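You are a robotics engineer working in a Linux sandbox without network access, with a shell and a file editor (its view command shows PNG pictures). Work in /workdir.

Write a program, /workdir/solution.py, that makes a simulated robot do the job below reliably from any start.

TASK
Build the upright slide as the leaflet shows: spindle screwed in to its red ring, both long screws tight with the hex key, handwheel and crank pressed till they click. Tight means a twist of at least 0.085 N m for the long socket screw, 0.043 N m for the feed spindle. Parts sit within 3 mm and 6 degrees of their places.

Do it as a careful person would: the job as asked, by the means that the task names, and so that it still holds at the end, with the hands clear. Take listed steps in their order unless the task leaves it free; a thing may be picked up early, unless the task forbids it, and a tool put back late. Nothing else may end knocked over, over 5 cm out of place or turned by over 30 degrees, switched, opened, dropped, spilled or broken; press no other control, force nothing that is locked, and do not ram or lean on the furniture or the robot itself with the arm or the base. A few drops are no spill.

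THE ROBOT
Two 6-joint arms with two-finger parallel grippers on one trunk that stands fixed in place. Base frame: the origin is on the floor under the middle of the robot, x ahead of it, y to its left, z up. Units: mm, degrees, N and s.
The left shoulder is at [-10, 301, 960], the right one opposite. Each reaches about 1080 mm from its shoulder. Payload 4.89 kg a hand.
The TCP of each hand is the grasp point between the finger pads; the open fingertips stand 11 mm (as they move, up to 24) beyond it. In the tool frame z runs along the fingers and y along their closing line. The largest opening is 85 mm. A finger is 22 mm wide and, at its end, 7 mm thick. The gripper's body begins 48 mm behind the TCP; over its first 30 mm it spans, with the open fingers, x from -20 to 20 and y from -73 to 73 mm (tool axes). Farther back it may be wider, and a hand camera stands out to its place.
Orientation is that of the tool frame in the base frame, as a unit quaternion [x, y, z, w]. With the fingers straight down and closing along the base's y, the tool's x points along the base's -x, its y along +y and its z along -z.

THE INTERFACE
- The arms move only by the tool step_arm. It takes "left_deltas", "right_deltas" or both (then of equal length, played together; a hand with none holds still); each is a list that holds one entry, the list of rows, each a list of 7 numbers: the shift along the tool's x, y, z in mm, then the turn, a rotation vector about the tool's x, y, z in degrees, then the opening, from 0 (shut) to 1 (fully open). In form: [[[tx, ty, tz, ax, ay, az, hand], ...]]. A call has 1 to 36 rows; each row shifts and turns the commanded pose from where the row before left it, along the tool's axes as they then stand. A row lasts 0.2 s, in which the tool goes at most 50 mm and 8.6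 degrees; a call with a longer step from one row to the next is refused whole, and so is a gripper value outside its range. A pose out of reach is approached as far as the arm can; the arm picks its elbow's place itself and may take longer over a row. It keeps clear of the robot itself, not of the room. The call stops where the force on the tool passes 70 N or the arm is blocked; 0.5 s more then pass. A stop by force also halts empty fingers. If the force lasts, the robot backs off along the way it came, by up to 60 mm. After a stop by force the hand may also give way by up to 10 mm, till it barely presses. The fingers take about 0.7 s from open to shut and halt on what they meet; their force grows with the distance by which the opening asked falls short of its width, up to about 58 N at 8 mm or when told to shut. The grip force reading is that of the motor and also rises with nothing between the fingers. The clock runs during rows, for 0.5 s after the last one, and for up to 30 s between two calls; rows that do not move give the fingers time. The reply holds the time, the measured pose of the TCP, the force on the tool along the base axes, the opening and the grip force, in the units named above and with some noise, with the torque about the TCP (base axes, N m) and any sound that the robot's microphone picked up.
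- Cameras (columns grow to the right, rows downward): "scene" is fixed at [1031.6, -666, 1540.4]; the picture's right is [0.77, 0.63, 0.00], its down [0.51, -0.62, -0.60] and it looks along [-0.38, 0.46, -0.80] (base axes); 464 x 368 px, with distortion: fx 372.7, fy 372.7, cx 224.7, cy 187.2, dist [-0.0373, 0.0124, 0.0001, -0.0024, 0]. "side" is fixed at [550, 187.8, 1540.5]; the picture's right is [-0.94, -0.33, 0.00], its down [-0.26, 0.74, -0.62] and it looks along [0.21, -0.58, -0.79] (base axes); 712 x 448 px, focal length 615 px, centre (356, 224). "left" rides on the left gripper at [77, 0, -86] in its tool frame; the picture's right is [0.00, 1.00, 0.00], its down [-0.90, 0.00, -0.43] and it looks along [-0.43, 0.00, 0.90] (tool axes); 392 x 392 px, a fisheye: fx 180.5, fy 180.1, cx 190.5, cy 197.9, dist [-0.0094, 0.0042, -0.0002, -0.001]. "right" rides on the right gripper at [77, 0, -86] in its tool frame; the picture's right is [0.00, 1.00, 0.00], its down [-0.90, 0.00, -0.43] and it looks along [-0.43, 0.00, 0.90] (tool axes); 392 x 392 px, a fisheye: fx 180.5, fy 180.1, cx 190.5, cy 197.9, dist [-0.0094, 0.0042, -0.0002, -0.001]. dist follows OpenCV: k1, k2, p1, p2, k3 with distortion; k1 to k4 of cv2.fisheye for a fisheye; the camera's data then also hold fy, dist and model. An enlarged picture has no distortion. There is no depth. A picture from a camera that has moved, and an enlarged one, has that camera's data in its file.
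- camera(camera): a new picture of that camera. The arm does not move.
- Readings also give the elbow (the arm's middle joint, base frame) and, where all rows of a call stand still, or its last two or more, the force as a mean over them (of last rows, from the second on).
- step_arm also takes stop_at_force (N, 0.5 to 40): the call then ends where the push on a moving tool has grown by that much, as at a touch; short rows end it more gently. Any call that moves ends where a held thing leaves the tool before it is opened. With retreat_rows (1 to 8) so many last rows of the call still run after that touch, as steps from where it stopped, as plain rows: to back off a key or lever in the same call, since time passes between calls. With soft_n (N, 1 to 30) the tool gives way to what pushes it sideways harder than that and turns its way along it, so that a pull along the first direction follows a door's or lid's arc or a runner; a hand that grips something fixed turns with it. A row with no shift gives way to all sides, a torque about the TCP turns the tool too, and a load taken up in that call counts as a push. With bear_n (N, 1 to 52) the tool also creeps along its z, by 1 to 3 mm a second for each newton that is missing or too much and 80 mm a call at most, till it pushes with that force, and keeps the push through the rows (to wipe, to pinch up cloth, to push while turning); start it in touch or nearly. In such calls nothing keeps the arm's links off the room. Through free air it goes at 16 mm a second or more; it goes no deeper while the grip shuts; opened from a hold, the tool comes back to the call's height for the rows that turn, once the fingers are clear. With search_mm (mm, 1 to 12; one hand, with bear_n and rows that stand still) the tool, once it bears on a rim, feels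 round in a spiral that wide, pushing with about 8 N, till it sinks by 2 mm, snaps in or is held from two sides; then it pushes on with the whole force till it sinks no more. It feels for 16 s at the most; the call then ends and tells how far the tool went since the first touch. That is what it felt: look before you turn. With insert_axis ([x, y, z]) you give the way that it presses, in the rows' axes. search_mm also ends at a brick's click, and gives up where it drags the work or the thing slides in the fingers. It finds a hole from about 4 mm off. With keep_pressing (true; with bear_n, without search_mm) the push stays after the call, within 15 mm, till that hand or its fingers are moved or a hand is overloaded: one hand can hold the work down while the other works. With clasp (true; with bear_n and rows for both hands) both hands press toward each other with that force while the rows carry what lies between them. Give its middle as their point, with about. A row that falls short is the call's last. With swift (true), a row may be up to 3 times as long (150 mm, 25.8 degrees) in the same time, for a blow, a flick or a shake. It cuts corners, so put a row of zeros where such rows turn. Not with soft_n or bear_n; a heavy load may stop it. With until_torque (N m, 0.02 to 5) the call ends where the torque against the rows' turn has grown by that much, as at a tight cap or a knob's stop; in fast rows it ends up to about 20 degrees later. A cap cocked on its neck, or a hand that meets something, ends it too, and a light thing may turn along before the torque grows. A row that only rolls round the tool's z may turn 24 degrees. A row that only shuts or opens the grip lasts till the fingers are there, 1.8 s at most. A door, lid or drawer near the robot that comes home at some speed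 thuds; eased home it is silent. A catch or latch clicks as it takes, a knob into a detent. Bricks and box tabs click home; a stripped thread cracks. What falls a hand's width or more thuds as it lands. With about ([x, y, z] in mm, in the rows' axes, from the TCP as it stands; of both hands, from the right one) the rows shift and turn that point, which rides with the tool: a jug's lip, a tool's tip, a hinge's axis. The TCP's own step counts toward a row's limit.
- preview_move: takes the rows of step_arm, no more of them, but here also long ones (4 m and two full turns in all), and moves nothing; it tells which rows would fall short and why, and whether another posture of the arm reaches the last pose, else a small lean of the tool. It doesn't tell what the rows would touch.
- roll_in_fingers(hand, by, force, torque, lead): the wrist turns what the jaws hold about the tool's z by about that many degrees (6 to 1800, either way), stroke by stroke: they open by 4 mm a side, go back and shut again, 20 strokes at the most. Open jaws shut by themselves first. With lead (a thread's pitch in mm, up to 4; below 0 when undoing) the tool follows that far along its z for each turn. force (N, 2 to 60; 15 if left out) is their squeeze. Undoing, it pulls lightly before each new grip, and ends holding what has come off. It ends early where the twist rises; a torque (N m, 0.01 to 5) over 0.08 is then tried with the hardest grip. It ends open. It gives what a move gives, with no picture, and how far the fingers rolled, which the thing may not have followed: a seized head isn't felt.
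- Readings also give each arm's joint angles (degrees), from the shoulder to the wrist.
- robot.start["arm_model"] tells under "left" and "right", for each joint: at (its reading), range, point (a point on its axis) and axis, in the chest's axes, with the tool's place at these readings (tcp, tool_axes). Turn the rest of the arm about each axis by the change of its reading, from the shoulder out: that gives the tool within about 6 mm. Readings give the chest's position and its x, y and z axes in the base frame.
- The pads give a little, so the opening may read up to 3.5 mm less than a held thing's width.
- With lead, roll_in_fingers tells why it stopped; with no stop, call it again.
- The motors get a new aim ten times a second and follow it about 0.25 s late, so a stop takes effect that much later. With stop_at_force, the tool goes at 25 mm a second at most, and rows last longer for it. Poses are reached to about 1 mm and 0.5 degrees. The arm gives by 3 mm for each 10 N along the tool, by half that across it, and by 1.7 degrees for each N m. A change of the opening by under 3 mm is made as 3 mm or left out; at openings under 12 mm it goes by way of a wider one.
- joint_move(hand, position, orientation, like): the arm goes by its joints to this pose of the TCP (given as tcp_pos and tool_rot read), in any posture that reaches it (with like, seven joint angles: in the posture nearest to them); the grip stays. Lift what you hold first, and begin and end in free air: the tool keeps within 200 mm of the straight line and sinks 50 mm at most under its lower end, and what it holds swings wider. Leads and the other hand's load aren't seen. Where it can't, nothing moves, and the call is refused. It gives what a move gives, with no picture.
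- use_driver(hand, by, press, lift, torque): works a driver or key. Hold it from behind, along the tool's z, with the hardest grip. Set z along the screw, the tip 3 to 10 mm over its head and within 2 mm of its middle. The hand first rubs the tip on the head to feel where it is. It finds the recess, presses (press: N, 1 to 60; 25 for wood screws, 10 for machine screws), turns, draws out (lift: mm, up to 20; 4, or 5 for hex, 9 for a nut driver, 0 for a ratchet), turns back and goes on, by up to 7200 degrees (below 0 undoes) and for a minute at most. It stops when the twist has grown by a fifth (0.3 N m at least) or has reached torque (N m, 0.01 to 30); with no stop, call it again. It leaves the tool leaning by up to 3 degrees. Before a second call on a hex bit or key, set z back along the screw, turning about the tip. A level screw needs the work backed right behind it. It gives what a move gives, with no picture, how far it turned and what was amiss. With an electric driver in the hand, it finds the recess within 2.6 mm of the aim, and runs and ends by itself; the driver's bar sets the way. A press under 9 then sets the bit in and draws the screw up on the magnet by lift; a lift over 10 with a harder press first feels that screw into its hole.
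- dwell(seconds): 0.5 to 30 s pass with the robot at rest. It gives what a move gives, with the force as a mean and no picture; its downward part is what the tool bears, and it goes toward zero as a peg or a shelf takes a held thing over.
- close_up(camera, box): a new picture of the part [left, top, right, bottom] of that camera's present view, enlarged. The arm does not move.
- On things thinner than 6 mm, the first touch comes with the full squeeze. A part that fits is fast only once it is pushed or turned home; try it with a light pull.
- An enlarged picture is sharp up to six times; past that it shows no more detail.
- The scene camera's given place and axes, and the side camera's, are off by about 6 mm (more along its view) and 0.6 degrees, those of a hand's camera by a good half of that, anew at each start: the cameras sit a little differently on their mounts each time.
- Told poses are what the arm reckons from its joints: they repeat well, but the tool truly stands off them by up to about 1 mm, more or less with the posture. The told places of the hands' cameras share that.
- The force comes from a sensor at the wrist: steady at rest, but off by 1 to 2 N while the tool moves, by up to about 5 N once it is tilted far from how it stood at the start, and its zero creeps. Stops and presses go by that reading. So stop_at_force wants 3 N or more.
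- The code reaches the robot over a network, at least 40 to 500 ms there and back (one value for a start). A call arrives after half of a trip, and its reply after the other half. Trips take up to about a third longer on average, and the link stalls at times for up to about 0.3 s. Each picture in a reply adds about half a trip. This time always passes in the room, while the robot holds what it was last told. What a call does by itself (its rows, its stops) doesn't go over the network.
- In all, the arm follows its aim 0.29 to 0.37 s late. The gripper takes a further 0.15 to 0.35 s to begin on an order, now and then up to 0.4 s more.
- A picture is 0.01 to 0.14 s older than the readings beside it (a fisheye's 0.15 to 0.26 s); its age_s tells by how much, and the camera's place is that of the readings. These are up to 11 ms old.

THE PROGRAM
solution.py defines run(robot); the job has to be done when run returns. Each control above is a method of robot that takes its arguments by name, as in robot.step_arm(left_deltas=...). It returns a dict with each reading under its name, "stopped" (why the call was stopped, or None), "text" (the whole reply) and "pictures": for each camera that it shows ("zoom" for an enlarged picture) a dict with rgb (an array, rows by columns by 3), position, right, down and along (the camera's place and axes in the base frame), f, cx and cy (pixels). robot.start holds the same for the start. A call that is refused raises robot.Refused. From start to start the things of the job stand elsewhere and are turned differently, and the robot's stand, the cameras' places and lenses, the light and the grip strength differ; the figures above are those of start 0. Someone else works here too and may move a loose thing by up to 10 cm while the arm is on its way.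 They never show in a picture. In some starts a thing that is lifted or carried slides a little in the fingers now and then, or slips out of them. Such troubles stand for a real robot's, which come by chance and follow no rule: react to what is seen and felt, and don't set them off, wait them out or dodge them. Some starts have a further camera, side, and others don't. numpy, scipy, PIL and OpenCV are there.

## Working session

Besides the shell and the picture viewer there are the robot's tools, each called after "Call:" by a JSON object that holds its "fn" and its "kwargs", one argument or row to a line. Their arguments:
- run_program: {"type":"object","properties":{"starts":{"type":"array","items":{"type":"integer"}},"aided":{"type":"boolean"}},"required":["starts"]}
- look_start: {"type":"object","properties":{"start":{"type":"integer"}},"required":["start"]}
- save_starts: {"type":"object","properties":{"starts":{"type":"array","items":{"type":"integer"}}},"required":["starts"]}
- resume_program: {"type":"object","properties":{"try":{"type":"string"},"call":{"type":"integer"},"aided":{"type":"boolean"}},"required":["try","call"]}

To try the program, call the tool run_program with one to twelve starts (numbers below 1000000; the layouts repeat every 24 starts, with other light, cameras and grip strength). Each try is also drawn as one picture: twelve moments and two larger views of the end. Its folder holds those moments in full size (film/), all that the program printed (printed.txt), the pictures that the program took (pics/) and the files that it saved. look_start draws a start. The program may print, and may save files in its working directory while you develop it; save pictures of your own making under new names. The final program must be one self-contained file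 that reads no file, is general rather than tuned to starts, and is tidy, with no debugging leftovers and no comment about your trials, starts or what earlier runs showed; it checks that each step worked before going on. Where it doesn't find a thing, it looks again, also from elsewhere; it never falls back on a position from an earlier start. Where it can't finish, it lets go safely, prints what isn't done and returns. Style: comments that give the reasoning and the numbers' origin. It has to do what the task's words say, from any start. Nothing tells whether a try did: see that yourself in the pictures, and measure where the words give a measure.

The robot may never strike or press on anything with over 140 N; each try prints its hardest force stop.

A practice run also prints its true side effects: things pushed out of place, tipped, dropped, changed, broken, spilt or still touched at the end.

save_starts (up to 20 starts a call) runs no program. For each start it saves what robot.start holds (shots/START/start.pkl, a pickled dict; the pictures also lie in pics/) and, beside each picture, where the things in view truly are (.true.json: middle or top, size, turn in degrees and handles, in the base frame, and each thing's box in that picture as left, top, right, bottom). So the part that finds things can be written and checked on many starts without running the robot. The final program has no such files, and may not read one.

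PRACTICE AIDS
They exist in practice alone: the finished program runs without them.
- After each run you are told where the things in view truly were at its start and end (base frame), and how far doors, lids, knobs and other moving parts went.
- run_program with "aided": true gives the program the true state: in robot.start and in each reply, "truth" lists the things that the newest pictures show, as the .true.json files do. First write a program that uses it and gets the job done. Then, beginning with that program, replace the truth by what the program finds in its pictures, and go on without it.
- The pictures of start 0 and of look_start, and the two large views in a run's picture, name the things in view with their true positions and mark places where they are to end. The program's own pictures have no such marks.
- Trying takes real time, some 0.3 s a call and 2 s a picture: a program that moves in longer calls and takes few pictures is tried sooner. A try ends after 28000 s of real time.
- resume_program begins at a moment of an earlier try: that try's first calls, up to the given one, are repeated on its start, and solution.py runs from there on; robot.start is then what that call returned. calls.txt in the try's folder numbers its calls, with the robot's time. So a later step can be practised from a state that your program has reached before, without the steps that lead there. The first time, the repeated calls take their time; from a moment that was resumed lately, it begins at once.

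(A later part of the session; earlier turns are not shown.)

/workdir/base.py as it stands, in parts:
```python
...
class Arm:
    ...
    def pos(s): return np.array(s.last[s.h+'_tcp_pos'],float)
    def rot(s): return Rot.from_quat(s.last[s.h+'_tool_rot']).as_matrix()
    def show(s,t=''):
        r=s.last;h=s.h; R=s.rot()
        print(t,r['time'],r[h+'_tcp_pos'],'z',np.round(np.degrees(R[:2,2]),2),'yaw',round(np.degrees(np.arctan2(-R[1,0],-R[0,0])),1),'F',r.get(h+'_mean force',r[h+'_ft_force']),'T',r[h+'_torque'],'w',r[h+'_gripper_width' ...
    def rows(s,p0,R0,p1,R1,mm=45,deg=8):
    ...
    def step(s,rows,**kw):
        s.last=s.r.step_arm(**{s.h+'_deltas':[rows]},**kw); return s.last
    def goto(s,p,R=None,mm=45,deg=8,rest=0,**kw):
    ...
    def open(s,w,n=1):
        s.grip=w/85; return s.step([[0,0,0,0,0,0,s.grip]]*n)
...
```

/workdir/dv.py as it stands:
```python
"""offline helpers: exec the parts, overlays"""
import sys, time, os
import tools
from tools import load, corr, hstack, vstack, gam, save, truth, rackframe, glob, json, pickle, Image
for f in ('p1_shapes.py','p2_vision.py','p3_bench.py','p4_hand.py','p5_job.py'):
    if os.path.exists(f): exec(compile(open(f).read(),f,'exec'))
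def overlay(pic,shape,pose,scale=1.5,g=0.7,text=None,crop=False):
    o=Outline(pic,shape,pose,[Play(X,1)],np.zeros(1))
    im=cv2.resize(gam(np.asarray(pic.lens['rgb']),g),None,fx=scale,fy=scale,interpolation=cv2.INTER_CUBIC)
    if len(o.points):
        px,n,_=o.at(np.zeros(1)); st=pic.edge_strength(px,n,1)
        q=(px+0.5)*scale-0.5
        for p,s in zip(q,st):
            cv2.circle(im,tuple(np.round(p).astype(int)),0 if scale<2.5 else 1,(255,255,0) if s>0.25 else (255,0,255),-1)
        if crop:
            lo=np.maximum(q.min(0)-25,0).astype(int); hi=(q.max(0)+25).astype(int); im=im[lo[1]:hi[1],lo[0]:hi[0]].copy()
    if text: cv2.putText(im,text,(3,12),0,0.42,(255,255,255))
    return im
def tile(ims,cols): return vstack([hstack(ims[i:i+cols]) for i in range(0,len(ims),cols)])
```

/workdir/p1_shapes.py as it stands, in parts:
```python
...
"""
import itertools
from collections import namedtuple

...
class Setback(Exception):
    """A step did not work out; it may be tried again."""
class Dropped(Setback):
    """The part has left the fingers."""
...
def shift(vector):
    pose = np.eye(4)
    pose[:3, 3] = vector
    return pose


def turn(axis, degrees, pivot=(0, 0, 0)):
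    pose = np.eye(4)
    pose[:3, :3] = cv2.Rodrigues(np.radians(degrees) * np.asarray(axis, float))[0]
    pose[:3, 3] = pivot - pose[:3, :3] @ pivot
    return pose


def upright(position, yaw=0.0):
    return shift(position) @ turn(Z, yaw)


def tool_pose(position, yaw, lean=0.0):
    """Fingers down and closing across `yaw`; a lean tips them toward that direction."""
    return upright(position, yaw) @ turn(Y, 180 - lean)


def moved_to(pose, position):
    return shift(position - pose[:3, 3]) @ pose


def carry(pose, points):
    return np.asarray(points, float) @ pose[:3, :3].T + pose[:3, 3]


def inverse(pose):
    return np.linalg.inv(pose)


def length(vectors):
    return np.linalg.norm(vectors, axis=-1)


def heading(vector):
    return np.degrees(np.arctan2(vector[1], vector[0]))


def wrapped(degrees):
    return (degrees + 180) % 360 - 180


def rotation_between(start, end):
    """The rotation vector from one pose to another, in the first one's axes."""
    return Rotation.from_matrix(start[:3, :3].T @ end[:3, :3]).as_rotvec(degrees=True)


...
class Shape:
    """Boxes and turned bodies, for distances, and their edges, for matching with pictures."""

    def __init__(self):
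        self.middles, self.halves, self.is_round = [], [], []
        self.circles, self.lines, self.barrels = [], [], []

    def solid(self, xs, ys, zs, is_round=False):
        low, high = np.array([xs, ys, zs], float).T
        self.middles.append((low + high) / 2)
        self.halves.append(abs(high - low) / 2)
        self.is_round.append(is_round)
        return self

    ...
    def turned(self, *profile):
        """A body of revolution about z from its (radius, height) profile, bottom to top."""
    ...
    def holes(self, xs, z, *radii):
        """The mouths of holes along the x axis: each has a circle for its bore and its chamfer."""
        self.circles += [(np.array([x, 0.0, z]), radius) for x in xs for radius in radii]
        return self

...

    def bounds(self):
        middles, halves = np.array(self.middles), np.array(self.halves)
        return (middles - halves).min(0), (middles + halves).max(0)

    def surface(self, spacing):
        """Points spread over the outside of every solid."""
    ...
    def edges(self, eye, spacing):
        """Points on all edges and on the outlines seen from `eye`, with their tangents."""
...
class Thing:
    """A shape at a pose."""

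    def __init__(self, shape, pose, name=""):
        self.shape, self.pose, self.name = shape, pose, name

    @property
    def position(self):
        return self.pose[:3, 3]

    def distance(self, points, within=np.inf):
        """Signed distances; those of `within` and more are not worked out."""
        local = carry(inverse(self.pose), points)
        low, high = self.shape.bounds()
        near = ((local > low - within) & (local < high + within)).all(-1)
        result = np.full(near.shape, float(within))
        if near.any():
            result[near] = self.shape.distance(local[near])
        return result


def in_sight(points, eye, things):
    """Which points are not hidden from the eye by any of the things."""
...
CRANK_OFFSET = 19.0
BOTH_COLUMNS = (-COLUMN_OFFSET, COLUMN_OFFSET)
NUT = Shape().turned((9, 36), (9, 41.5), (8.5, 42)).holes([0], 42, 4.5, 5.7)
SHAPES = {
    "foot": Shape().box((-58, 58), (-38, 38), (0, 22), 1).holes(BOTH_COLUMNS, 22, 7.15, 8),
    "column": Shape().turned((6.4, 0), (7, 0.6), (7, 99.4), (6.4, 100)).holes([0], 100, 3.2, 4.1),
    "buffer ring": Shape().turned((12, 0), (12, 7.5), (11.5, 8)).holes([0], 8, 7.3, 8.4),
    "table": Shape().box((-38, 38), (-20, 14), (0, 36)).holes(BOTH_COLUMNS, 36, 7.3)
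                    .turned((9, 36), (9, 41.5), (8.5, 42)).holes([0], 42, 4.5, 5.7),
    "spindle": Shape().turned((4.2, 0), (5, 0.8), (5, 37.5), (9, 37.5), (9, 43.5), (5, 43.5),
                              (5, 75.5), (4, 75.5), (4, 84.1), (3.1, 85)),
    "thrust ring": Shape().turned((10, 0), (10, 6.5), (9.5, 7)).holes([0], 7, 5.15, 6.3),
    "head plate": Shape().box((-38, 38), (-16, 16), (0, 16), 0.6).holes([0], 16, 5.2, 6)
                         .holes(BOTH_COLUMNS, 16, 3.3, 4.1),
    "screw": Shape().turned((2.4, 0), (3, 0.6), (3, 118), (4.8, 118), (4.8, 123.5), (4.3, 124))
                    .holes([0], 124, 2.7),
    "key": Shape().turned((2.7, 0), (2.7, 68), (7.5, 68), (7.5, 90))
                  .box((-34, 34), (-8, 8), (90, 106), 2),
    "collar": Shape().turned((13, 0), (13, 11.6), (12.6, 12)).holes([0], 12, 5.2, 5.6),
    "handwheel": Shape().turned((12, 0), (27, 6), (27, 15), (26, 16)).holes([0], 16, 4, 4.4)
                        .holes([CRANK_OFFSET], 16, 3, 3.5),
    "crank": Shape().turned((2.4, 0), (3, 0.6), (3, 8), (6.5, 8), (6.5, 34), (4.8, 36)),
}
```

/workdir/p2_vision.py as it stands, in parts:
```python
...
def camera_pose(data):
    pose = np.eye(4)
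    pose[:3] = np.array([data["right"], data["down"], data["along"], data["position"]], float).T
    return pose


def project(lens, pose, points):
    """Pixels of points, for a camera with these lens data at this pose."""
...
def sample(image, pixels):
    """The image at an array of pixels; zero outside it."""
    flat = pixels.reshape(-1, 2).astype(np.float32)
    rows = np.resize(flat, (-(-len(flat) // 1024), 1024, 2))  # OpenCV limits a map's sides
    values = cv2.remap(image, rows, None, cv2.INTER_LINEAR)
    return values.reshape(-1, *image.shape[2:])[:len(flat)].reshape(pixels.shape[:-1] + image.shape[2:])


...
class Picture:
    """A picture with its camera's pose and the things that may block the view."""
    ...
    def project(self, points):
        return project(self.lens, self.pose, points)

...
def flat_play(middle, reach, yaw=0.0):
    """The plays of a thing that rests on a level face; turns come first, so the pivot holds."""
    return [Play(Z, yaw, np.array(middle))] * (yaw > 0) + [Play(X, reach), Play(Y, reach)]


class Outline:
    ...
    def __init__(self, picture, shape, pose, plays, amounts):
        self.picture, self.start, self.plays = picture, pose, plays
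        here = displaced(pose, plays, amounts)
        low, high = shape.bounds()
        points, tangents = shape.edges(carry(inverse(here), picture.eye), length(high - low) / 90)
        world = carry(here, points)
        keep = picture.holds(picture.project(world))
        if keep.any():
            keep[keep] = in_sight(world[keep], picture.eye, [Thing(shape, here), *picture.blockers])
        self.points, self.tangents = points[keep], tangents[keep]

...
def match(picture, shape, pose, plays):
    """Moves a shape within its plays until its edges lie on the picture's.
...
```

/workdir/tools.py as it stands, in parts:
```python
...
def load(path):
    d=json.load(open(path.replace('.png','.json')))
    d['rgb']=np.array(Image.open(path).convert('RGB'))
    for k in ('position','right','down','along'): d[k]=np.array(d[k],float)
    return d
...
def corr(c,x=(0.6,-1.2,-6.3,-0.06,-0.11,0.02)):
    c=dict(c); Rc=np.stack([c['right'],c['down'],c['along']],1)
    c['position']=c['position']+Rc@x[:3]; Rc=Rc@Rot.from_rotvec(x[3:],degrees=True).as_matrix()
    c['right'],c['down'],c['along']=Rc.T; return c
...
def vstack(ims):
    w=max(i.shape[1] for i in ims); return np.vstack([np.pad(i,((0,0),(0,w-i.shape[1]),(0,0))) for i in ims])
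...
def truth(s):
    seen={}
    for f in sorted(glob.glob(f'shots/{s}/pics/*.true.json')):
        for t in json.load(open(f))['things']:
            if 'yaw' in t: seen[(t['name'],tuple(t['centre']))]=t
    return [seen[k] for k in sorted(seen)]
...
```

View /workdir/tmp/a.png

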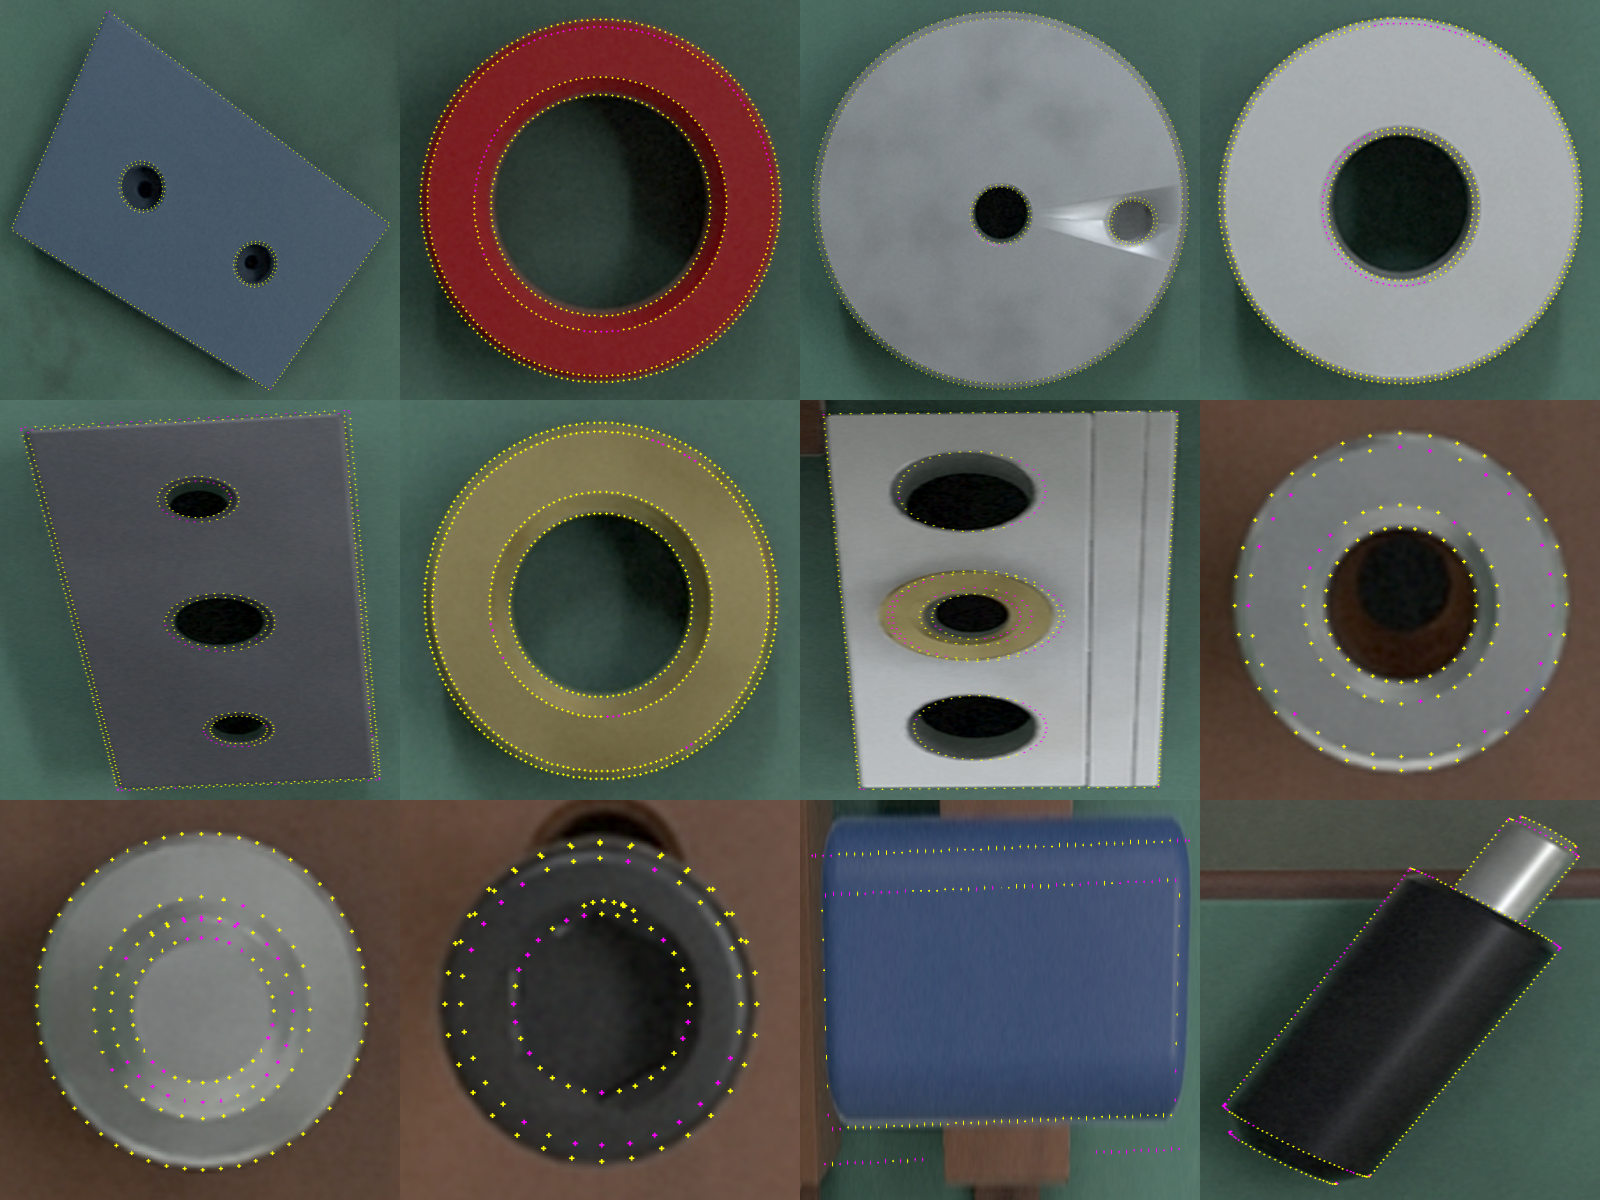

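```bash
cd /workdir && cat > a1.py <<'EOF'
from dv import *
from scipy.signal import find_peaks
L=lambda n:Picture(corr(load('runs/010_start0/pics/%s_zoom.png'%n)))
B=738.8
def prof(pic,pose,axis,rng,other,z):
    s=np.arange(rng[0],rng[1],0.05); o=np.linspace(*other,30)
    S,O=np.meshgrid(s,o); P=np.stack([S,O,S*0+z] if axis==0 else [O,S,S*0+z],-1)
    v=sample(pic.tone,pic.project(carry(pose,P))).mean(0); g=ndimage.gaussian_filter1d(v,3,axis=0,order=1); g=length(g)*20
    k,_=find_peaks(g,height=0.15); print('xy'[axis],z,[(round(s[i],2),round(float(g[i]),1)) for i in k])
def rad(pic,pose,c,rng,z):
    s=np.arange(rng[0],rng[1],0.03); o=np.linspace(0,2*np.pi,90)
    S,O=np.meshgrid(s,o); P=np.stack([c[0]+S*np.cos(O),c[1]+S*np.sin(O),S*0+z],-1)
    v=sample(pic.tone,pic.project(carry(pose,P))); g=length(ndimage.gaussian_filter1d(v,3,axis=1,order=1)).mean(0)*33
    k,_=find_peaks(g,prominence=0.04); print('r',c,z,[(round(s[i],2),round(float(g[i]),1)) for i in k])
pic=L('052'); sh=Shape().solid((-38,38),(-20,14),(0,36)).holes(BOTH_COLUMNS,36,7.3).turned((9,36),(9,42))
m=match(pic,sh,upright((636,-77,B),-90),flat_play((636,-77,B),5,5)); print('table',m.amounts)
prof(pic,m.pose,0,(-42,42),(9.5,12),36); prof(pic,m.pose,1,(-24,18),(11,15),36); prof(pic,m.pose,1,(-24,18),(-15,-11),36); rad(pic,m.pose,(24,0),(5,10),36); rad(pic,m.pose,(0,0),(2,11),42)
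pic=L('071'); pose=upright((776,-122,B+4),90); print('key')
prof(pic,pose,0,(-40,40),(-3,3),103); prof(pic,pose,1,(-14,14),(20,28),103); prof(pic,pose,1,(-14,14),(-28,-20),103)
for n,k,p,yaw in [('018','foot',(836,-300,B),58-180),('024','buffer ring',(836,-531,B),0),('028','handwheel',(710,-440,B),87),('033','collar',(652,-508,B),0),('038','head plate',(703,-364,B),5),('043','thrust ring',(671,-317,B),0),('057','column',(730,-190,B+4),0),('062','spindle',(775,-190,B+4),0),('067','screw',(720,-122,B+4),0)]:
    pic=L(n); m=match(pic,SHAPES[k],upright(p,yaw),flat_play(p,5,3 if yaw else 0)); h=SHAPES[k].bounds()[1]; print(k)
    if k in('foot','head plate'):
        prof(pic,m.pose,0,(-h[0]-4,h[0]+4),(9,13),h[2]); prof(pic,m.pose,1,(-h[1]-4,h[1]+4),(10,14),h[2]); rad(pic,m.pose,(24,0),(1,10),h[2]); rad(pic,m.pose,(-24,0),(1,10),h[2])
    rad(pic,m.pose,(0,0),(1,min(h[0]+2,30)),h[2])
    if k=='handwheel': rad(pic,m.pose,(19,0),(1,6),16)
    if k=='spindle': rad(pic,m.pose,(0,0),(6,11),43.5)
pic=L('047'); pose=upright((612,-182.8,B+6.5),-33); print('crank'); prof(pic,pose,0,(-22,22),(-1.5,1.5),0); prof(pic,pose,1,(-9,9),(-5,10),0); prof(pic,pose,1,(-9,9),(-16,-12),0)
EOF
python3 a1.py | sed 's/np.float64//g'
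```

```text
table [ 0.36453828  0.14323356 -0.20083178]
x 36 [((-38.35), 0.2), ((-37.8), 2.9), ((-37.0), 0.2), ((37.75), 4.4), ((38.8), 0.3)]
y 36 [((-20.95), 3.1), ((-20.25), 0.2), ((-18.35), 0.8), ((-17.85), 0.9), ((-13.15), 1.3), ((-12.65), 1.3), ((-12.15), 0.3), ((12.95), 3.5), ((13.65), 0.2)]
y 36 [((-23.65), 0.2), ((-21.6), 0.3), ((-20.95), 3.2), ((-20.25), 0.2), ((-18.4), 1.0), ((-17.85), 1.2), ((-13.15), 1.4), ((-12.7), 1.6), ((-12.1), 0.2), ((12.85), 3.4)]
r (24, 0) 36 [((5.21), 0.7), ((6.14), 0.6), ((7.1), 4.8)]
r (0, 0) 42 [((3.02), 2.1), ((4.31), 3.4), ((5.72), 0.9), ((8.54), 0.7), ((8.96), 1.7)]
key
x 103 [((-36.55), 0.2), ((-36.05), 0.6), ((-33.65), 1.0), ((-32.65), 0.4), ((-32.15), 0.4), ((30.45), 0.6), ((31.35), 0.6), ((33.3), 1.0)]
y 103 [((-7.4), 0.3), ((-6.85), 1.9), ((-4.95), 0.2), ((-3.9), 0.3), ((7.1), 0.5), ((7.65), 0.4), ((8.7), 1.2)]
y 103 [((-7.7), 0.2), ((-7.25), 2.1), ((-6.75), 1.4), ((-6.0), 0.2), ((-4.35), 0.2), ((-3.95), 0.2), ((5.75), 0.3), ((6.8), 0.4), ((7.75), 0.5), ((8.9), 2.6)]
foot
x 22.0 [((-57.2), 0.6), ((56.3), 0.3), ((57.25), 0.7), ((59.4), 0.2), ((60.6), 0.2), ((61.35), 0.2)]
y 22.0 [((-37.25), 0.6), ((-35.7), 0.2), ((37.7), 1.7), ((38.6), 0.3), ((40.25), 0.4)]
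r (24, 0) 22.0 [((1.51), 0.9), ((3.31), 0.5), ((7.06), 1.5), ((8.17), 0.6)]
r (-24, 0) 22.0 [((1.87), 0.5), ((3.88), 0.9), ((5.65), 0.6), ((6.88), 1.1)]
r (0, 0) 22.0 [((16.87), 0.3), ((20.05), 0.2), ((25.09), 0.2), ((28.63), 0.1)]
buffer ring
r (0, 0) 8.0 [((1.33), 0.3), ((2.26), 0.5), ((3.55), 0.3), ((3.88), 0.3), ((4.69), 0.4), ((5.41), 0.4), ((5.95), 0.4), ((7.18), 3.1), ((8.38), 2.1), ((10.3), 0.3), ((11.83), 3.1)]
handwheel
r (0, 0) 16.0 [((1.27), 0.6), ((1.75), 0.6), ((2.29), 0.5), ((3.43), 3.2), ((4.03), 5.5), ((4.54), 1.4), ((15.73), 0.2), ((21.58), 0.1), ((25.9), 1.7), ((26.77), 2.3)]
r (19, 0) 16 [((1.27), 0.2), ((2.29), 0.4), ((3.16), 1.7), ((4.21), 0.6)]
collar
r (0, 0) 12.0 [((1.15), 0.5), ((2.23), 0.5), ((2.68), 0.5), ((3.37), 0.6), ((3.91), 0.5), ((4.66), 3.2), ((5.11), 6.0), ((5.71), 1.6), ((12.94), 4.0)]
head plate
x 16.0 [((-37.4), 0.9), ((-36.9), 1.1), ((36.8), 0.4), ((37.35), 0.5), ((37.75), 0.3)]
y 16.0 [((-15.85), 0.4), ((-15.35), 0.4), ((14.8), 0.8), ((15.35), 0.6)]
r (24, 0) 16.0 [((1.24), 1.2), ((3.28), 2.1), ((3.97), 1.1)]
r (-24, 0) 16.0 [((1.63), 1.4), ((3.31), 2.8), ((3.91), 1.5)]
r (0, 0) 16.0 [((1.33), 0.5), ((1.69), 0.5), ((2.26), 0.5), ((2.53), 0.5), ((3.88), 0.4), ((4.84), 3.6), ((5.92), 1.4), ((15.91), 0.2), ((20.68), 0.4), ((24.49), 0.2), ((25.21), 0.2), ((26.83), 0.2)]
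thrust ring
r (0, 0) 7.0 [((1.96), 0.4), ((2.59), 0.4), ((3.55), 0.4), ((3.88), 0.4), ((5.05), 4.9), ((6.22), 1.9), ((9.58), 1.7), ((9.94), 1.7)]
column
r (0, 0) 100.0 [((1.3), 0.9), ((1.93), 0.9), ((2.26), 0.8), ((2.59), 0.9), ((3.16), 7.8), ((4.06), 1.3), ((6.58), 1.1), ((7.0), 3.8)]
spindle
r (0, 0) 85.0 [((3.01), 0.8), ((4.0), 0.4), ((4.72), 1.1), ((6.43), 0.5), ((6.94), 2.6), ((10.21), 0.2)]
r (0, 0) 43.5 [((6.18), 0.5), ((8.4), 0.8), ((8.94), 3.4)]
screw
r (0, 0) 124.0 [((1.24), 0.6), ((2.62), 1.3), ((3.04), 1.7), ((4.09), 0.8), ((4.45), 1.3), ((4.93), 2.9), ((5.56), 0.6)]
crank
x 0 [((-18.25), 1.4), ((-17.3), 2.0), ((-10.2), 7.5), ((-9.55), 0.8), ((6.0), 0.2), ((6.45), 0.2), ((11.9), 0.2), ((15.15), 0.2), ((16.6), 1.3), ((18.4), 3.1), ((19.15), 0.3), ((20.15), 0.3), ((21.1), 0.2), ((21.6), 0.2)]
y 0 [((-8.6), 0.5), ((-7.0), 0.2), ((-6.5), 0.7), ((-6.0), 1.6), ((-3.2), 0.2), ((1.3), 0.8), ((2.5), 0.7), ((5.0), 0.3), ((6.45), 2.1)]
y 0 [((-2.95), 0.7), ((-2.25), 0.6), ((-1.45), 0.4), ((0.45), 2.0), ((1.25), 1.8), ((2.5), 1.7), ((3.1), 1.4), ((3.8), 0.2), ((5.55), 0.2), ((6.05), 0.2), ((6.9), 0.2)]
```

```bash
cd /workdir && python3 - <<'EOF'
s=open('p1_shapes.py').read()
i=s.index('NUT = Shape()')
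s=s[:i]+'''SHAPES = {
    "foot": Shape().box((-58, 58), (-38, 38), (0, 22), 0.9).holes(BOTH_COLUMNS, 22, 7.1, 8.15),
    "column": Shape().turned((6.5, 0), (7, 0.5), (7, 99.5), (6.5, 100)).holes([0], 100, 3.2, 4.1),
    "buffer ring": Shape().turned((12, 0), (12, 7.8)).holes([0], 8, 7.2, 8.4),
    "table": Shape().box((-38, 38), (-21, 13), (0, 35.8)).holes(BOTH_COLUMNS, 36, 7.15)
                    .turned((9, 36), (9, 41.5), (8.5, 42)).holes([0], 42, 4.35, 5.7),
    "spindle": Shape().turned((4.2, 0), (5, 0.8), (5, 37.5), (9, 37.5), (9, 43.3), (5, 43.5),
                              (5, 75.3), (4, 75.5), (4, 84.1), (3.05, 85)),
    "thrust ring": Shape().turned((10, 0), (10, 6.6), (9.6, 7)).holes([0], 7, 5.1, 6.25),
    "head plate": Shape().box((-38, 38), (-16, 16), (0, 16), 0.8).holes([0], 16, 5.1, 5.9)
                         .holes(BOTH_COLUMNS, 16, 3.3, 4),
    "screw": Shape().turned((2.4, 0), (3, 0.6), (3, 118), (5, 118), (5, 123.5), (4.5, 124))
                    .holes([0], 124, 2.8),
    # The key's handle is rounded, so its outline lies a little inside its top and bottom.
    "key": Shape().turned((2.7, 0), (2.7, 68), (7.5, 68), (7.5, 90))
                  .box((-33.7, 33.7), (-8, 8), (92, 103)).solid((-31, 31), (-5, 5), (90, 106)),
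    "collar": Shape().turned((13, 0), (13, 11.8)).holes([0], 12, 5.1, 5.7),
    "handwheel": Shape().turned((12, 0), (27, 6), (27, 15), (26, 16)).holes([0], 16, 4.05, 4.55)
                        .holes([CRANK_OFFSET], 16, 3.15),
    "crank": Shape().turned((2.4, 0), (3, 0.6), (3, 8), (6.4, 8), (6.4, 34.2), (4.7, 36)),
}
'''
s=s.replace('''    def bounds(self):
        middles, halves = np.array(self.middles), np.array(self.halves)
        return (middles - halves).min(0), (middles + halves).max(0)

''','')
s=s.replace('''        self.middles, self.halves, self.is_round = [], [], []
''','''        self.middles, self.halves, self.is_round = [], [], []
        self.low, self.high = np.full(3, np.inf), np.full(3, -np.inf)
''')
s=s.replace('''        low, high = np.array([xs, ys, zs], float).T
        self.middles.append((low + high) / 2)
        self.halves.append(abs(high - low) / 2)
''','''        low, high = np.sort(np.array([xs, ys, zs], float)).T
        self.low, self.high = np.minimum(self.low, low), np.maximum(self.high, high)
        self.middles.append((low + high) / 2)
        self.halves.append((high - low) / 2)
''')
s=s.replace('''        low, high = self.shape.bounds()
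        near = ((local > low - within) & (local < high + within)).all(-1)
''','''        near = ((local > self.shape.low - within) & (local < self.shape.high + within)).all(-1)
''')
s=s.replace('''    def distance(self, points, within=np.inf):''','''    @property
    def middle(self):
        return carry(self.pose, (self.shape.low + self.shape.high) / 2)

    def corners(self):
        return carry(self.pose, list(itertools.product(*zip(self.shape.low, self.shape.high))))

    def distance(self, points, within=np.inf):''')
s=s.replace("import itertools\n","import functools\nimport itertools\n")
open('p1_shapes.py','w').write(s)
s=open('p2_vision.py').read()
s=s.replace('''        low, high = shape.bounds()
        points, tangents = shape.edges(carry(inverse(here), picture.eye), length(high - low) / 90)
''','''        spacing = length(shape.high - shape.low) / 90
        points, tangents = shape.edges(carry(inverse(here), picture.eye), spacing)
''')
open('p2_vision.py','w').write(s)
EOF
cat > p4_hand.py <<'EOF'


# ------------------------------------------------------------------------------------- arms

# Link sizes, worked out from robot.start["arm_model"]: the wrist's offset from the plane of the
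# arm, upper arm, forearm, the link between the wrist's bends, and from there to the TCP.
WRIST_OFFSET, UPPER_ARM, FOREARM, WRIST_LINK, TOOL_LENGTH = 134, 425, 392, 100, 242
LONGEST_SPAN = UPPER_ARM + FOREARM - 2.5
ROLL_LIMIT = 168  # the last joint stops at 175 degrees
FULL_OPENING = 85
NOMINAL_MOUNT = shift([76.6, 0, -85.5]) @ turn(Y, -25.45) @ turn(Z, 90)  # the camera in the tool
ROUTE_MARGIN = 14  # fast moves stray a few mm from their line


def tip_reach(opening):
    """How far the fingertips stand beyond the TCP; they swing back as they open."""
    return np.interp(opening, [0, 12, 25, 42, 64, 85], [22.9, 23.2, 22.7, 21.2, 16.7, 9.7])


@functools.lru_cache(None)
def gripper(opening):
    """The hand's shape in the tool frame, as pictures of it show, and points on its surface."""
    shape, inner, tip = Shape(), opening / 2, tip_reach(opening)
    for side in (-1, 1):
        for half_x, outer, top, bottom in ((11, inner + 7, tip - 6, tip),
                                           (11, inner + 13, tip - 22, tip - 6),
                                           (14, inner + 21, tip - 34, tip - 22),
                                           (20, inner + 32, tip - 50, tip - 34),
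                                           (20, 66 + opening / 12, -95, tip - 50)):
            shape.solid((-half_x, half_x), (side * inner, side * outer), (top, bottom))
    shape.solid((-20, 20), (-42, 42), (-104, -48))  # palm
    shape.solid((-39, 39), (-39, 39), (-170, -100), is_round=True)  # motor
    shape.solid((-55, -30), (-20, 20), (-122, -86))  # junction box
    points = Shape().solid((62, 97), (-16, 16), (-118, -84)).solid((30, 62), (-16, 16), (-135, -110))
    return shape, np.vstack([shape.surface(9), points.surface(9)])  # the camera can't block its view


def between(start, end, long_way=False, step=15.0, step_angle=5.0):
    """Poses from one to another: the hand's lean and its spin about the upright change evenly."""
    def split(pose):
        normal = np.cross(-Z, pose[:3, 2])
        lean = normal / (length(normal) + 1e-12) * np.arctan2(length(normal), -pose[2, 2])
        return lean, heading(-Rotation.from_rotvec(-lean).apply(pose[:3, 0]))
    (lean0, yaw0), (lean1, yaw1) = split(start), split(end)
    spin = wrapped(yaw1 - yaw0)
    spin -= 360 * np.sign(spin) * long_way
    way, angle = end[:3, 3] - start[:3, 3], abs(spin) + np.degrees(length(lean1 - lean0))
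    count = int(max(length(way) / step, angle / step_angle)) + 1
    poses = []
    for share in np.arange(1, count + 1) / count:
        pose = tool_pose(start[:3, 3] + share * way, yaw0 + share * spin)
        pose[:3, :3] = cv2.Rodrigues(lean0 + share * (lean1 - lean0))[0] @ pose[:3, :3]
        poses.append(pose)
    return poses


class Hand:
    """One arm with its gripper and camera."""

    def __init__(self, robot, name, bench):
        self.robot, self.name, self.bench = robot, name, bench
        self.side = 1 if name == "left" else -1
        start = self.reply = robot.start
        self.shoulder = np.add(start["arm_model"][name]["point"][0], start["chest position"])
        self.lens = start["pictures"][name]
        self.mount = NOMINAL_MOUNT
        self.opening = FULL_OPENING  # as last asked for
        self.held, self.hold = None, None  # the part in the fingers and its pose in the tool frame
        self.sounds = []
        self.other = None

    # Readings

    def reading(self, key):
        return self.reply[f"{self.name}_{key}"]

    @property
    def pose(self):
        pose = shift(self.reading("tcp_pos"))
        pose[:3, :3] = Rotation.from_quat(self.reading("tool_rot")).as_matrix()
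        return pose

    @property
    def width(self):
        return self.reading("gripper_width")

    # Reach and room

    def posture(self, pose):
        """The last joint's angle and balls (x, y, z, radius) that cover the arm; None out of reach."""
        axis = pose[:3, 2]
        wrist = pose[:3, 3] - TOOL_LENGTH * axis - self.shoulder
        if length(wrist[:2]) < 2 * WRIST_OFFSET:
            return None
        bearing = np.radians(heading(wrist)) + self.side * np.arcsin(WRIST_OFFSET / length(wrist[:2]))
        outward = np.array([np.cos(bearing), np.sin(bearing), 0])
        leftward = np.array([-outward[1], outward[0], 0])
        link = np.cross(axis, leftward)
        if length(link) < 0.5:  # the wrist would be near its singular posture
            return None
        link /= length(link)
        bend, inward = wrist - WRIST_LINK * link, -self.side * leftward
        span = np.hypot(bend @ outward, bend[2])
        roll = np.degrees(np.arctan2(-link @ pose[:3, 1], -link @ pose[:3, 0]))
        if not 200 < span < LONGEST_SPAN or abs(roll) > ROLL_LIMIT:
            return None
        rise = np.arctan2(bend[2], bend @ outward) + np.arccos(
            (UPPER_ARM ** 2 + span ** 2 - FOREARM ** 2) / (2 * UPPER_ARM * span))
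        elbow = UPPER_ARM * (np.cos(rise) * outward + np.sin(rise) * Z)
        hub = bend - WRIST_OFFSET * inward
        limbs = ((138 * inward, elbow + 138 * inward, 60, 9), (elbow + 150 * inward, elbow, 62, 4),
                 (elbow, hub, 44, 12), (hub - 12 * inward, bend, 44, 5),
                 (bend - 20 * link, wrist, 44, 4), (wrist - 20 * axis, wrist + 90 * axis, 42, 4))
        return roll, np.vstack([np.c_[np.linspace(a, b, count) + self.shoulder, np.full(count, radius)]
                                for a, b, radius, count in limbs])

    def obstacles(self, ignore=()):
        """All that this arm must not touch, the other arm included, each with its bounding box."""
        things = [thing for thing in self.bench.things if thing is not self.held and thing not in ignore]
        other, posture = Shape(), self.other.posture(self.other.pose)
        for *middle, radius in posture[1] if posture else ():
            other.solid(*[(value - radius, value + radius) for value in middle], is_round=True)
        things.append(Thing(Shape().solid((-100, 100), (-75, 75), (-170, 25)), self.other.pose))
        things += [Thing(other, np.eye(4))] * bool(posture)
        corners = np.array([thing.corners() for thing in things])
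        return things, corners.min(1), corners.max(1)

    def clearance(self, pose, obstacles, opening=None, load=None, enough=ROUTE_MARGIN):
        """The least gap, up to `enough`, from the arm, hand and load (tool frame points) to anything."""
        posture = self.posture(pose)
        if posture is None:
            return -np.inf
        balls, (things, lows, highs) = posture[1], obstacles
        points = gripper(round(self.width if opening is None else opening))[1]
        points = carry(pose, points if load is None else np.vstack([points, load]))
        gap = enough
        for spots, radii in ((points, 0 * points[:, 0]), (balls[:, :3], balls[:, 3])):
            reach = radii.max() + enough
            for i in np.flatnonzero(((spots.max(0) + reach > lows) & (spots.min(0) - reach < highs)).all(1)):
                gap = min(gap, (things[i].distance(spots, reach) - radii).min())
        return gap

    def load(self):
        return None if self.held is None else carry(self.hold, self.held.shape.surface(8))

    def raised(self, pose, height):
        """The pose at this height or above, drawn toward the shoulder if the arm's reach needs it."""
        inward = (self.shoulder - pose[:3, 3]) * [1, 1, 0]
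        for pull in range(0, 200, 8):
            corner = shift(max(0, height - pose[2, 3]) * Z + pull * inward / length(inward)) @ pose
            if self.posture(corner):
                break
        return corner

    def route(self, start, goal, opening=None):
        """The lowest clear way as legs of (end pose, whether it spins the long way), or None."""
        obstacles, load = self.obstacles(), self.load()
        ends = [(pose[:3, 3], self.clearance(pose, obstacles, opening, load)) for pose in (start, goal)]
        if ends[1][1] < 1:
            return None

        def is_clear(begin, end, long_way):
            poses = between(begin, end, long_way)
            postures = [self.posture(pose) for pose in poses]
            if None in postures or abs(np.diff([0 if p is None else p[0] for p in postures])).max(initial=0) > 40:
                return False
            # Where the way begins or ends in a tight spot, the gap only has to open up from there.
            return all(self.clearance(pose, obstacles, opening, load) > -1 + min(
                ROUTE_MARGIN, *[gap + 0.1 * length(pose[:3, 3] - spot) for spot, gap in ends])
                for pose in poses)

        hub = tool_pose(self.shoulder + [560, 0, 110], 0)
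        hub = turn(Z, heading(start[:3, 3] + goal[:3, 3] - 2 * self.shoulder), self.shoulder) @ hub
        lowest = min(start[2, 3], goal[2, 3])
        ways = [[start, goal]]
        ways += [[start, self.raised(start, h), self.raised(goal, h), goal] for h in np.arange(lowest + 25, 1100, 25)]
        ways += [[start, self.raised(start, h), hub, self.raised(goal, h), goal] for h in (940, 1000, 1060)]
        for corners in ways:
            legs = []
            for begin, end in zip(corners, corners[1:]):
                if not np.allclose(begin, end):
                    long_way = next((way for way in (False, True) if is_clear(begin, end, way)), None)
                    if long_way is None:
                        break
                    legs.append((end, long_way))
            else:
                return legs
        return None

    # Moving

    def call(self, control, **arguments):
        self.reply = getattr(self.robot, control)(**arguments)
        self.sounds += [line for line in self.reply["text"].splitlines() if line.startswith("heard")]
        if self.held is not None:
            self.held.pose = self.pose @ self.hold
        return self.reply["stopped"]

    def play(self, rows, **options):
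        """Runs rows of six numbers; returns why they were stopped, if they were."""
        rows = [[*map(float, row), self.opening / FULL_OPENING] for row in rows]
        for first in range(0, len(rows), 36):
            stopped = self.call("step_arm", **{f"{self.name}_deltas": [rows[first:first + 36]]}, **options)
            if self.held is not None and self.width < 2:
                self.held = None
                raise Dropped("the part left the fingers")
            if stopped:
                return stopped
        return None

    def follow(self, poses, rest=0, **options):
        """Rows are reckoned from where the tool is read to be, so no error adds up between moves."""
        poses = [self.pose, *poses]
        rows = [np.r_[(inverse(a) @ b)[:3, 3], rotation_between(a, b)] for a, b in zip(poses, poses[1:])]
        return self.play(rows + [np.zeros(6)] * rest, **options)

    def line(self, goal, step=40.0, long_way=False, **options):
        return self.follow(between(self.pose, goal, long_way, step, 8.3), **options)

    def rise(self, distance, step=20.0):
        """Straight up, as far as the arm reaches."""
        poses = [pose for pose in between(self.pose, shift(distance * Z) @ self.pose, step=2) if self.posture(pose)]
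        if poses:
            self.line(poses[-1], step)

    def lower(self, distance, force, step=3.0, **options):
        """Straight down until something pushes back; True if it did."""
        return bool(self.line(shift(-distance * Z) @ self.pose, step, stop_at_force=force, **options))

    def travel(self, goal, opening=None, legs=None, step=40.0):
        """Goes to a pose by a clear way and comes to rest; empty fingers take up `opening` under way."""
        widest = None if opening is None else max(opening, self.width)
        legs = legs or self.route(self.pose, goal, widest)
        if legs is None:
            raise Setback("no clear way for the arm")
        if opening is not None:
            self.opening = opening
        for end, long_way in legs:
            stopped = self.line(end, step, long_way, rest=3 * (end is legs[-1][0]))
            if stopped:
                raise Setback(f"a move was {stopped}")

    def settle(self, goal, point=(0, 0, 0), within=0.25):
        """Works off the joints' play until a point of the tool frame stands where the goal has it.

        Each try ends going down, so that going on downward does not shift the play again.
        """
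        for _ in range(4):
            miss = carry(goal, point) - carry(self.pose, point)
            askew = length(rotation_between(self.pose, goal))
            if length(miss[:2]) < within and abs(miss[2]) < 1.5 and askew < 0.6:
                return
            aim = goal if askew > 0.4 else shift(miss) @ self.pose
            self.follow([*between(self.pose, shift(5 * Z) @ aim), shift(5 * Z) @ aim, shift(2.5 * Z) @ aim, aim], rest=1)

    def set_fingers(self, opening):
        self.opening = opening
        self.play([np.zeros(6)] * 2)

    # Looking

    def snap(self, point, field):
        """An enlarged picture that is at least `field` wide at the point."""
        eye = self.pose @ self.mount
        size = self.lens["rgb"].shape[0]
        box = int(np.clip(self.lens["f"] * field / length(point - eye[:3, 3]), size / 6 + 1, 240))
        left, top = np.clip(project(self.lens, eye, point) - box / 2, 0, size - box).astype(int).tolist()
        data = self.robot.close_up(camera=self.name, box=[left, top, left + box, top + box])["pictures"]["zoom"]
        # The picture's axes have one more decimal than the tool's reading, so they give its turn.
        tool = moved_to(camera_pose(data) @ inverse(NOMINAL_MOUNT), self.pose[:3, 3])
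        blockers = [Thing(gripper(max(0, round(self.width - 3)))[0], tool)]
        return Picture(data, tool @ self.mount, tool, blockers)

    def look(self, point, field, distance=160.0, like=None, bearing=None, tilts=(0, 8, 16, 24, 32, 40)):
        """Pictures a spot from as nearly straight above as the arm allows.

        From there a place doesn't depend on heights, and with the hand turned as it will be
        to work there (`like`), the errors of the arm and the camera's mount largely cancel.
        The view tilts toward the shoulder if it must, or toward `bearing` if that is given.
        """
        like = self.pose if like is None else like
        bearing = heading(self.shoulder - point) if bearing is None else bearing
        turns = [like] + [tool_pose(point, yaw, lean) for lean in (0, -20, 20, -40, 40) for yaw in range(0, 360, 20)]
        options = []
        for tilt, extra, hand in itertools.product(tilts, (0, 40, 90), turns):
            ray = -(upright((0, 0, 0), bearing) @ turn(Y, tilt))[:3, 2]
            camera = hand[:3, :3] @ self.mount[:3]
            if ray @ camera[:, 2] > np.cos(np.radians(38)):
                cost = 6 * tilts.index(tilt) ** 1.3 + extra / 10 + length(rotation_between(like, hand)) / 12
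                options.append((cost + 2 * (hand is not like), moved_to(hand, point - (distance + extra) * ray - camera[:, 3])))
        spots = point + 0.25 * field * np.array([0 * X, X, -X, Y, -Y])
        obstacles, load, opening = self.obstacles(), self.load(), max(self.opening, self.width)
        for _, pose in sorted(options, key=lambda option: option[0]):
            own = [Thing(gripper(round(opening))[0], pose)]
            own += [Thing(self.held.shape, pose @ self.hold)] if self.held else []
            if (self.posture(pose) and in_sight(spots, carry(pose, self.mount[:3, 3]), own).all()
                    and self.clearance(pose, obstacles, opening, load) >= ROUTE_MARGIN - 2):
                legs = self.route(self.pose, pose, opening)
                if legs is not None:
                    self.travel(pose, legs=legs)
                    return self.snap(point, field)
        raise Setback("no place from which to look")

    def park(self):
        """Folds the arm in, as far out of the other's way as the room allows."""
        for bearing in range(15, -75, -15):
            pose = turn(Z, self.side * bearing, self.shoulder) @ tool_pose(self.shoulder + [390, 0, 130], 0)
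            if self.clearance(pose, self.obstacles(), enough=50) >= 50:
                legs = self.route(self.pose, pose)
                if legs is not None:
                    return self.travel(pose, legs=legs)
EOF
cat > p3_bench.py <<'EOF'


# ------------------------------------------------------------------------------------ bench

NOMINAL_BENCH_HEIGHT = 740.0
RACKS = Shape().box((-17, 107), (-17, 17), (0, 40)).box((-17, 107), (51, 85), (0, 40))
ROOM = (Shape().solid((-85, 600), (-590, 690), (-40, 0)), Shape().solid((-600, 600), (-700, -585), (-700, 900)),
        Shape().solid((-1000, -160), (-700, -490), (-700, 900)), Shape().solid((285, 600), (-590, 690), (0, 270)),
        Shape().solid((-25, 240), (160, 250), (0, 115)), Shape().solid((135, 175), (5, 50), (0, 45)))


class Bench:
    def __init__(self):
        self.things = []

    def set_frame(self, frame):
        self.frame = frame
        self.things = [Thing(shape, frame) for shape in (RACKS, *ROOM)]
EOF
cat > d1.py <<'EOF'


import pickle
def run(robot):
    T={}
    for t in robot.start['truth']:
        if 'yaw' in t: T[(t['name'],tuple(t['centre']))]=t
    T=[T[k] for k in sorted(T)]
    c=[np.array(t['centre']) for t in T if t['name']=='guide column']
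    frame=upright([*c[0][:2],740],np.round(heading(c[1]-c[0])/45)*45)
    bench=Bench(); bench.set_frame(frame)
    for k,x,y in (('column',0,0),('column',45,0),('spindle',90,0),('screw',0,68),('screw',36,68),('key',91,68)):
        bench.things.append(Thing(SHAPES[k],frame@upright([x,y,4],90),k))
    bench.things.append(Thing(Shape().solid((-85,285),(-590,690),(0,42)),frame))
    hands=[Hand(robot,n,bench) for n in ('left','right')]
    hands[0].other,hands[1].other=hands[1],hands[0]
    h=min(hands,key=lambda h:length(h.shoulder-carry(frame,[100,-150,0])))
    h.other.park(); print('parked',h.other.pose[:3,3])
    out=[]
    def keep(tag,p): out.append((tag,p.lens,p.tool,h.width)); 
    keep('racks',h.look(carry(frame,[60,70,40]),330,330))
    for y in (240,0,-230,-450): keep('survey',h.look(carry(frame,[100,y,0]),400,370))
    P=carry(frame,[22.5,0,104]); out_=heading(P-h.shoulder)
    for yaw,lean,dist,tilt,b in ((0,0,170,0,0),(0,0,260,0,0),(0,0,190,22,180),(0,0,190,22,90),(0,-35,170,28,0),(0,15,170,35,180),(100,0,170,0,0),(-100,0,170,0,0)):
        keep('cal',h.look(P,75,dist,tool_pose(P,out_+yaw,lean),out_+b,(tilt,)))
    names={'slide foot':'foot','red buffer ring':'buffer ring','slide table':'table','thrust ring':'thrust ring','head plate':'head plate','graduated collar':'collar','slide handwheel':'handwheel','crank handle':'crank','blue hex key':'key','long socket screw':'screw','feed spindle':'spindle'}
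    for t in T:
        if t['name'] in names:
            P=np.array([*t['centre'][:2],t['foot_top_z'][1]]); k=names[t['name']]
            try: keep((k,t),h.look(P,max(SHAPES[k].high[:2])*2+40,190 if k=='foot' else 160))
            except Setback as e: print(k,e)
    pickle.dump(dict(out=out,frame=frame,T=T,hand=h.name,start={k:v for k,v in robot.start['pictures'].items()}),open('data.pkl','wb'))
    print(h.reply['time'])
EOF
cat > fake.py <<'EOF'
"""a kinematic stand-in for the robot, to catch errors before a real run"""
from dv import *
class Fake:
    class Refused(Exception): pass
    def __init__(s,n):
        s.start=pickle.load(open(f'shots/{n}/start.pkl','rb')); s.start['truth']=truth(n); s.r=dict(s.start); s.T={}; s.calls=0
        for h in ('left','right'):
            T=shift(s.r[h+'_tcp_pos']); T[:3,:3]=Rotation.from_quat(s.r[h+'_tool_rot']).as_matrix(); s.T[h]=T
    def step_arm(s,left_deltas=None,right_deltas=None,**kw):
        s.r=dict(s.r); s.r['stopped']=None; s.calls+=1
        for h,d in (('left',left_deltas),('right',right_deltas)):
            if d:
                assert 1<=len(d[0])<=36
                for r in d[0]:
                    assert length(np.array(r[:3]))<=50 and length(np.array(r[3:6]))<=8.6,r
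                    D=shift(r[:3]); D[:3,:3]=Rotation.from_rotvec(r[3:6],degrees=True).as_matrix(); s.T[h]=s.T[h]@D
                s.r['time']+=0.2*len(d[0])+0.7
                s.r[h+'_tcp_pos']=s.T[h][:3,3].tolist(); s.r[h+'_tool_rot']=Rotation.from_matrix(s.T[h][:3,:3]).as_quat().tolist(); s.r[h+'_gripper_width']=r[6]*85
        return s.r
    def close_up(s,camera,box):
        C=s.T[camera]@NOMINAL_MOUNT
        return dict(pictures=dict(zoom=dict(rgb=np.zeros((392,392,3),np.uint8),right=C[:3,0],down=C[:3,1],along=C[:3,2],position=C[:3,3],f=500,cx=196,cy=196)))
if __name__=='__main__':
    exec(open('d1.py').read())
    os.chdir('.')
    for n in map(int,sys.argv[1:]):
        t=time.time(); f=Fake(n); run(f); print(n,'cpu',round(time.time()-t,1),f.calls)
EOF
python3 -c "
from dv import *
s=pickle.load(open('shots/0/start.pkl','rb'))
print(np.round(inverse(upright(s['right_tcp_pos'],0)@turn(Y,180))@camera_pose(s['pictures']['right']),4)); print(np.round(NOMINAL_MOUNT,4)); print({k:v for k,v in s['pictures']['right'].items() if k!='rgb'}); print({k:v for k,v in s['pictures']['scene'].items() if k!='rgb'})"; python3 fake.py 0 10 18 21
```

```text
[[-1.000e-04 -9.039e-01 -4.278e-01  7.690e+01]
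 [ 1.000e+00 -9.000e-04  1.800e-03 -5.000e-01]
 [-2.000e-03 -4.278e-01  9.039e-01 -8.580e+01]
 [ 0.000e+00  0.000e+00  0.000e+00  1.000e+00]]
[[  0.      -0.903   -0.4297  76.6   ]
 [  1.       0.       0.       0.    ]
 [  0.      -0.4297   0.903  -85.5   ]
 [  0.       0.       0.       1.    ]]
{'position': array([ 445.9, -485.8, 1134.1]), 'right': array([1.e-04, 1.e+00, 2.e-03]), 'down': array([ 9.039e-01, -9.000e-04,  4.278e-01]), 'along': array([ 0.4278,  0.0018, -0.9039]), 'f': 180.5, 'cx': 190.5, 'cy': 197.9, 'fy': 180.1, 'dist': array([-0.0094,  0.0042, -0.0002, -0.001 ]), 'model': 'fisheye', 'age_s': 0.186}
{'position': array([1031.6, -666. , 1540.4]), 'right': array([0.7742, 0.6329, 0.    ]), 'down': array([ 0.5077, -0.6211, -0.597 ]), 'along': array([-0.3779,  0.4622, -0.8022]), 'f': 372.7, 'cx': 224.7, 'cy': 187.2, 'fy': 372.7, 'dist': array([-0.0373,  0.0124,  0.0001, -0.0024,  0.    ]), 'model': 'radial', 'age_s': 0.04}
parked [ 436.51107225  521.03942759 1090.        ]Traceback (most recent call last):
  File "/workdir/fake.py", line 27, in <module>
    t=time.time(); f=Fake(n); run(f); print(n,'cpu',round(time.time()-t,1),f.calls)
                              ~~~^^^
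  File "<string>", line 21, in run
  File "p4_hand.py", line 301, in look
    return self.snap(point, field)
           ~~~~~~~~~^^^^^^^^^^^^^^
  File "p4_hand.py", line 267, in snap
    left, top = np.clip(project(self.lens, eye, point) - box / 2, 0, size - box).astype(int).tolist()
                        ~~~~~~~^^^^^^^^^^^^^^^^^^^^^^^
  File "p2_vision.py", line 19, in project
    k1, k2 = (lens.get("dist") or (0, 0))[:2]
              ^^^^^^^^^^^^^^^^^^^^^^^^^^
ValueError: The truth value of an array with more than one element is ambiguous. Use a.any() or a.all()
```

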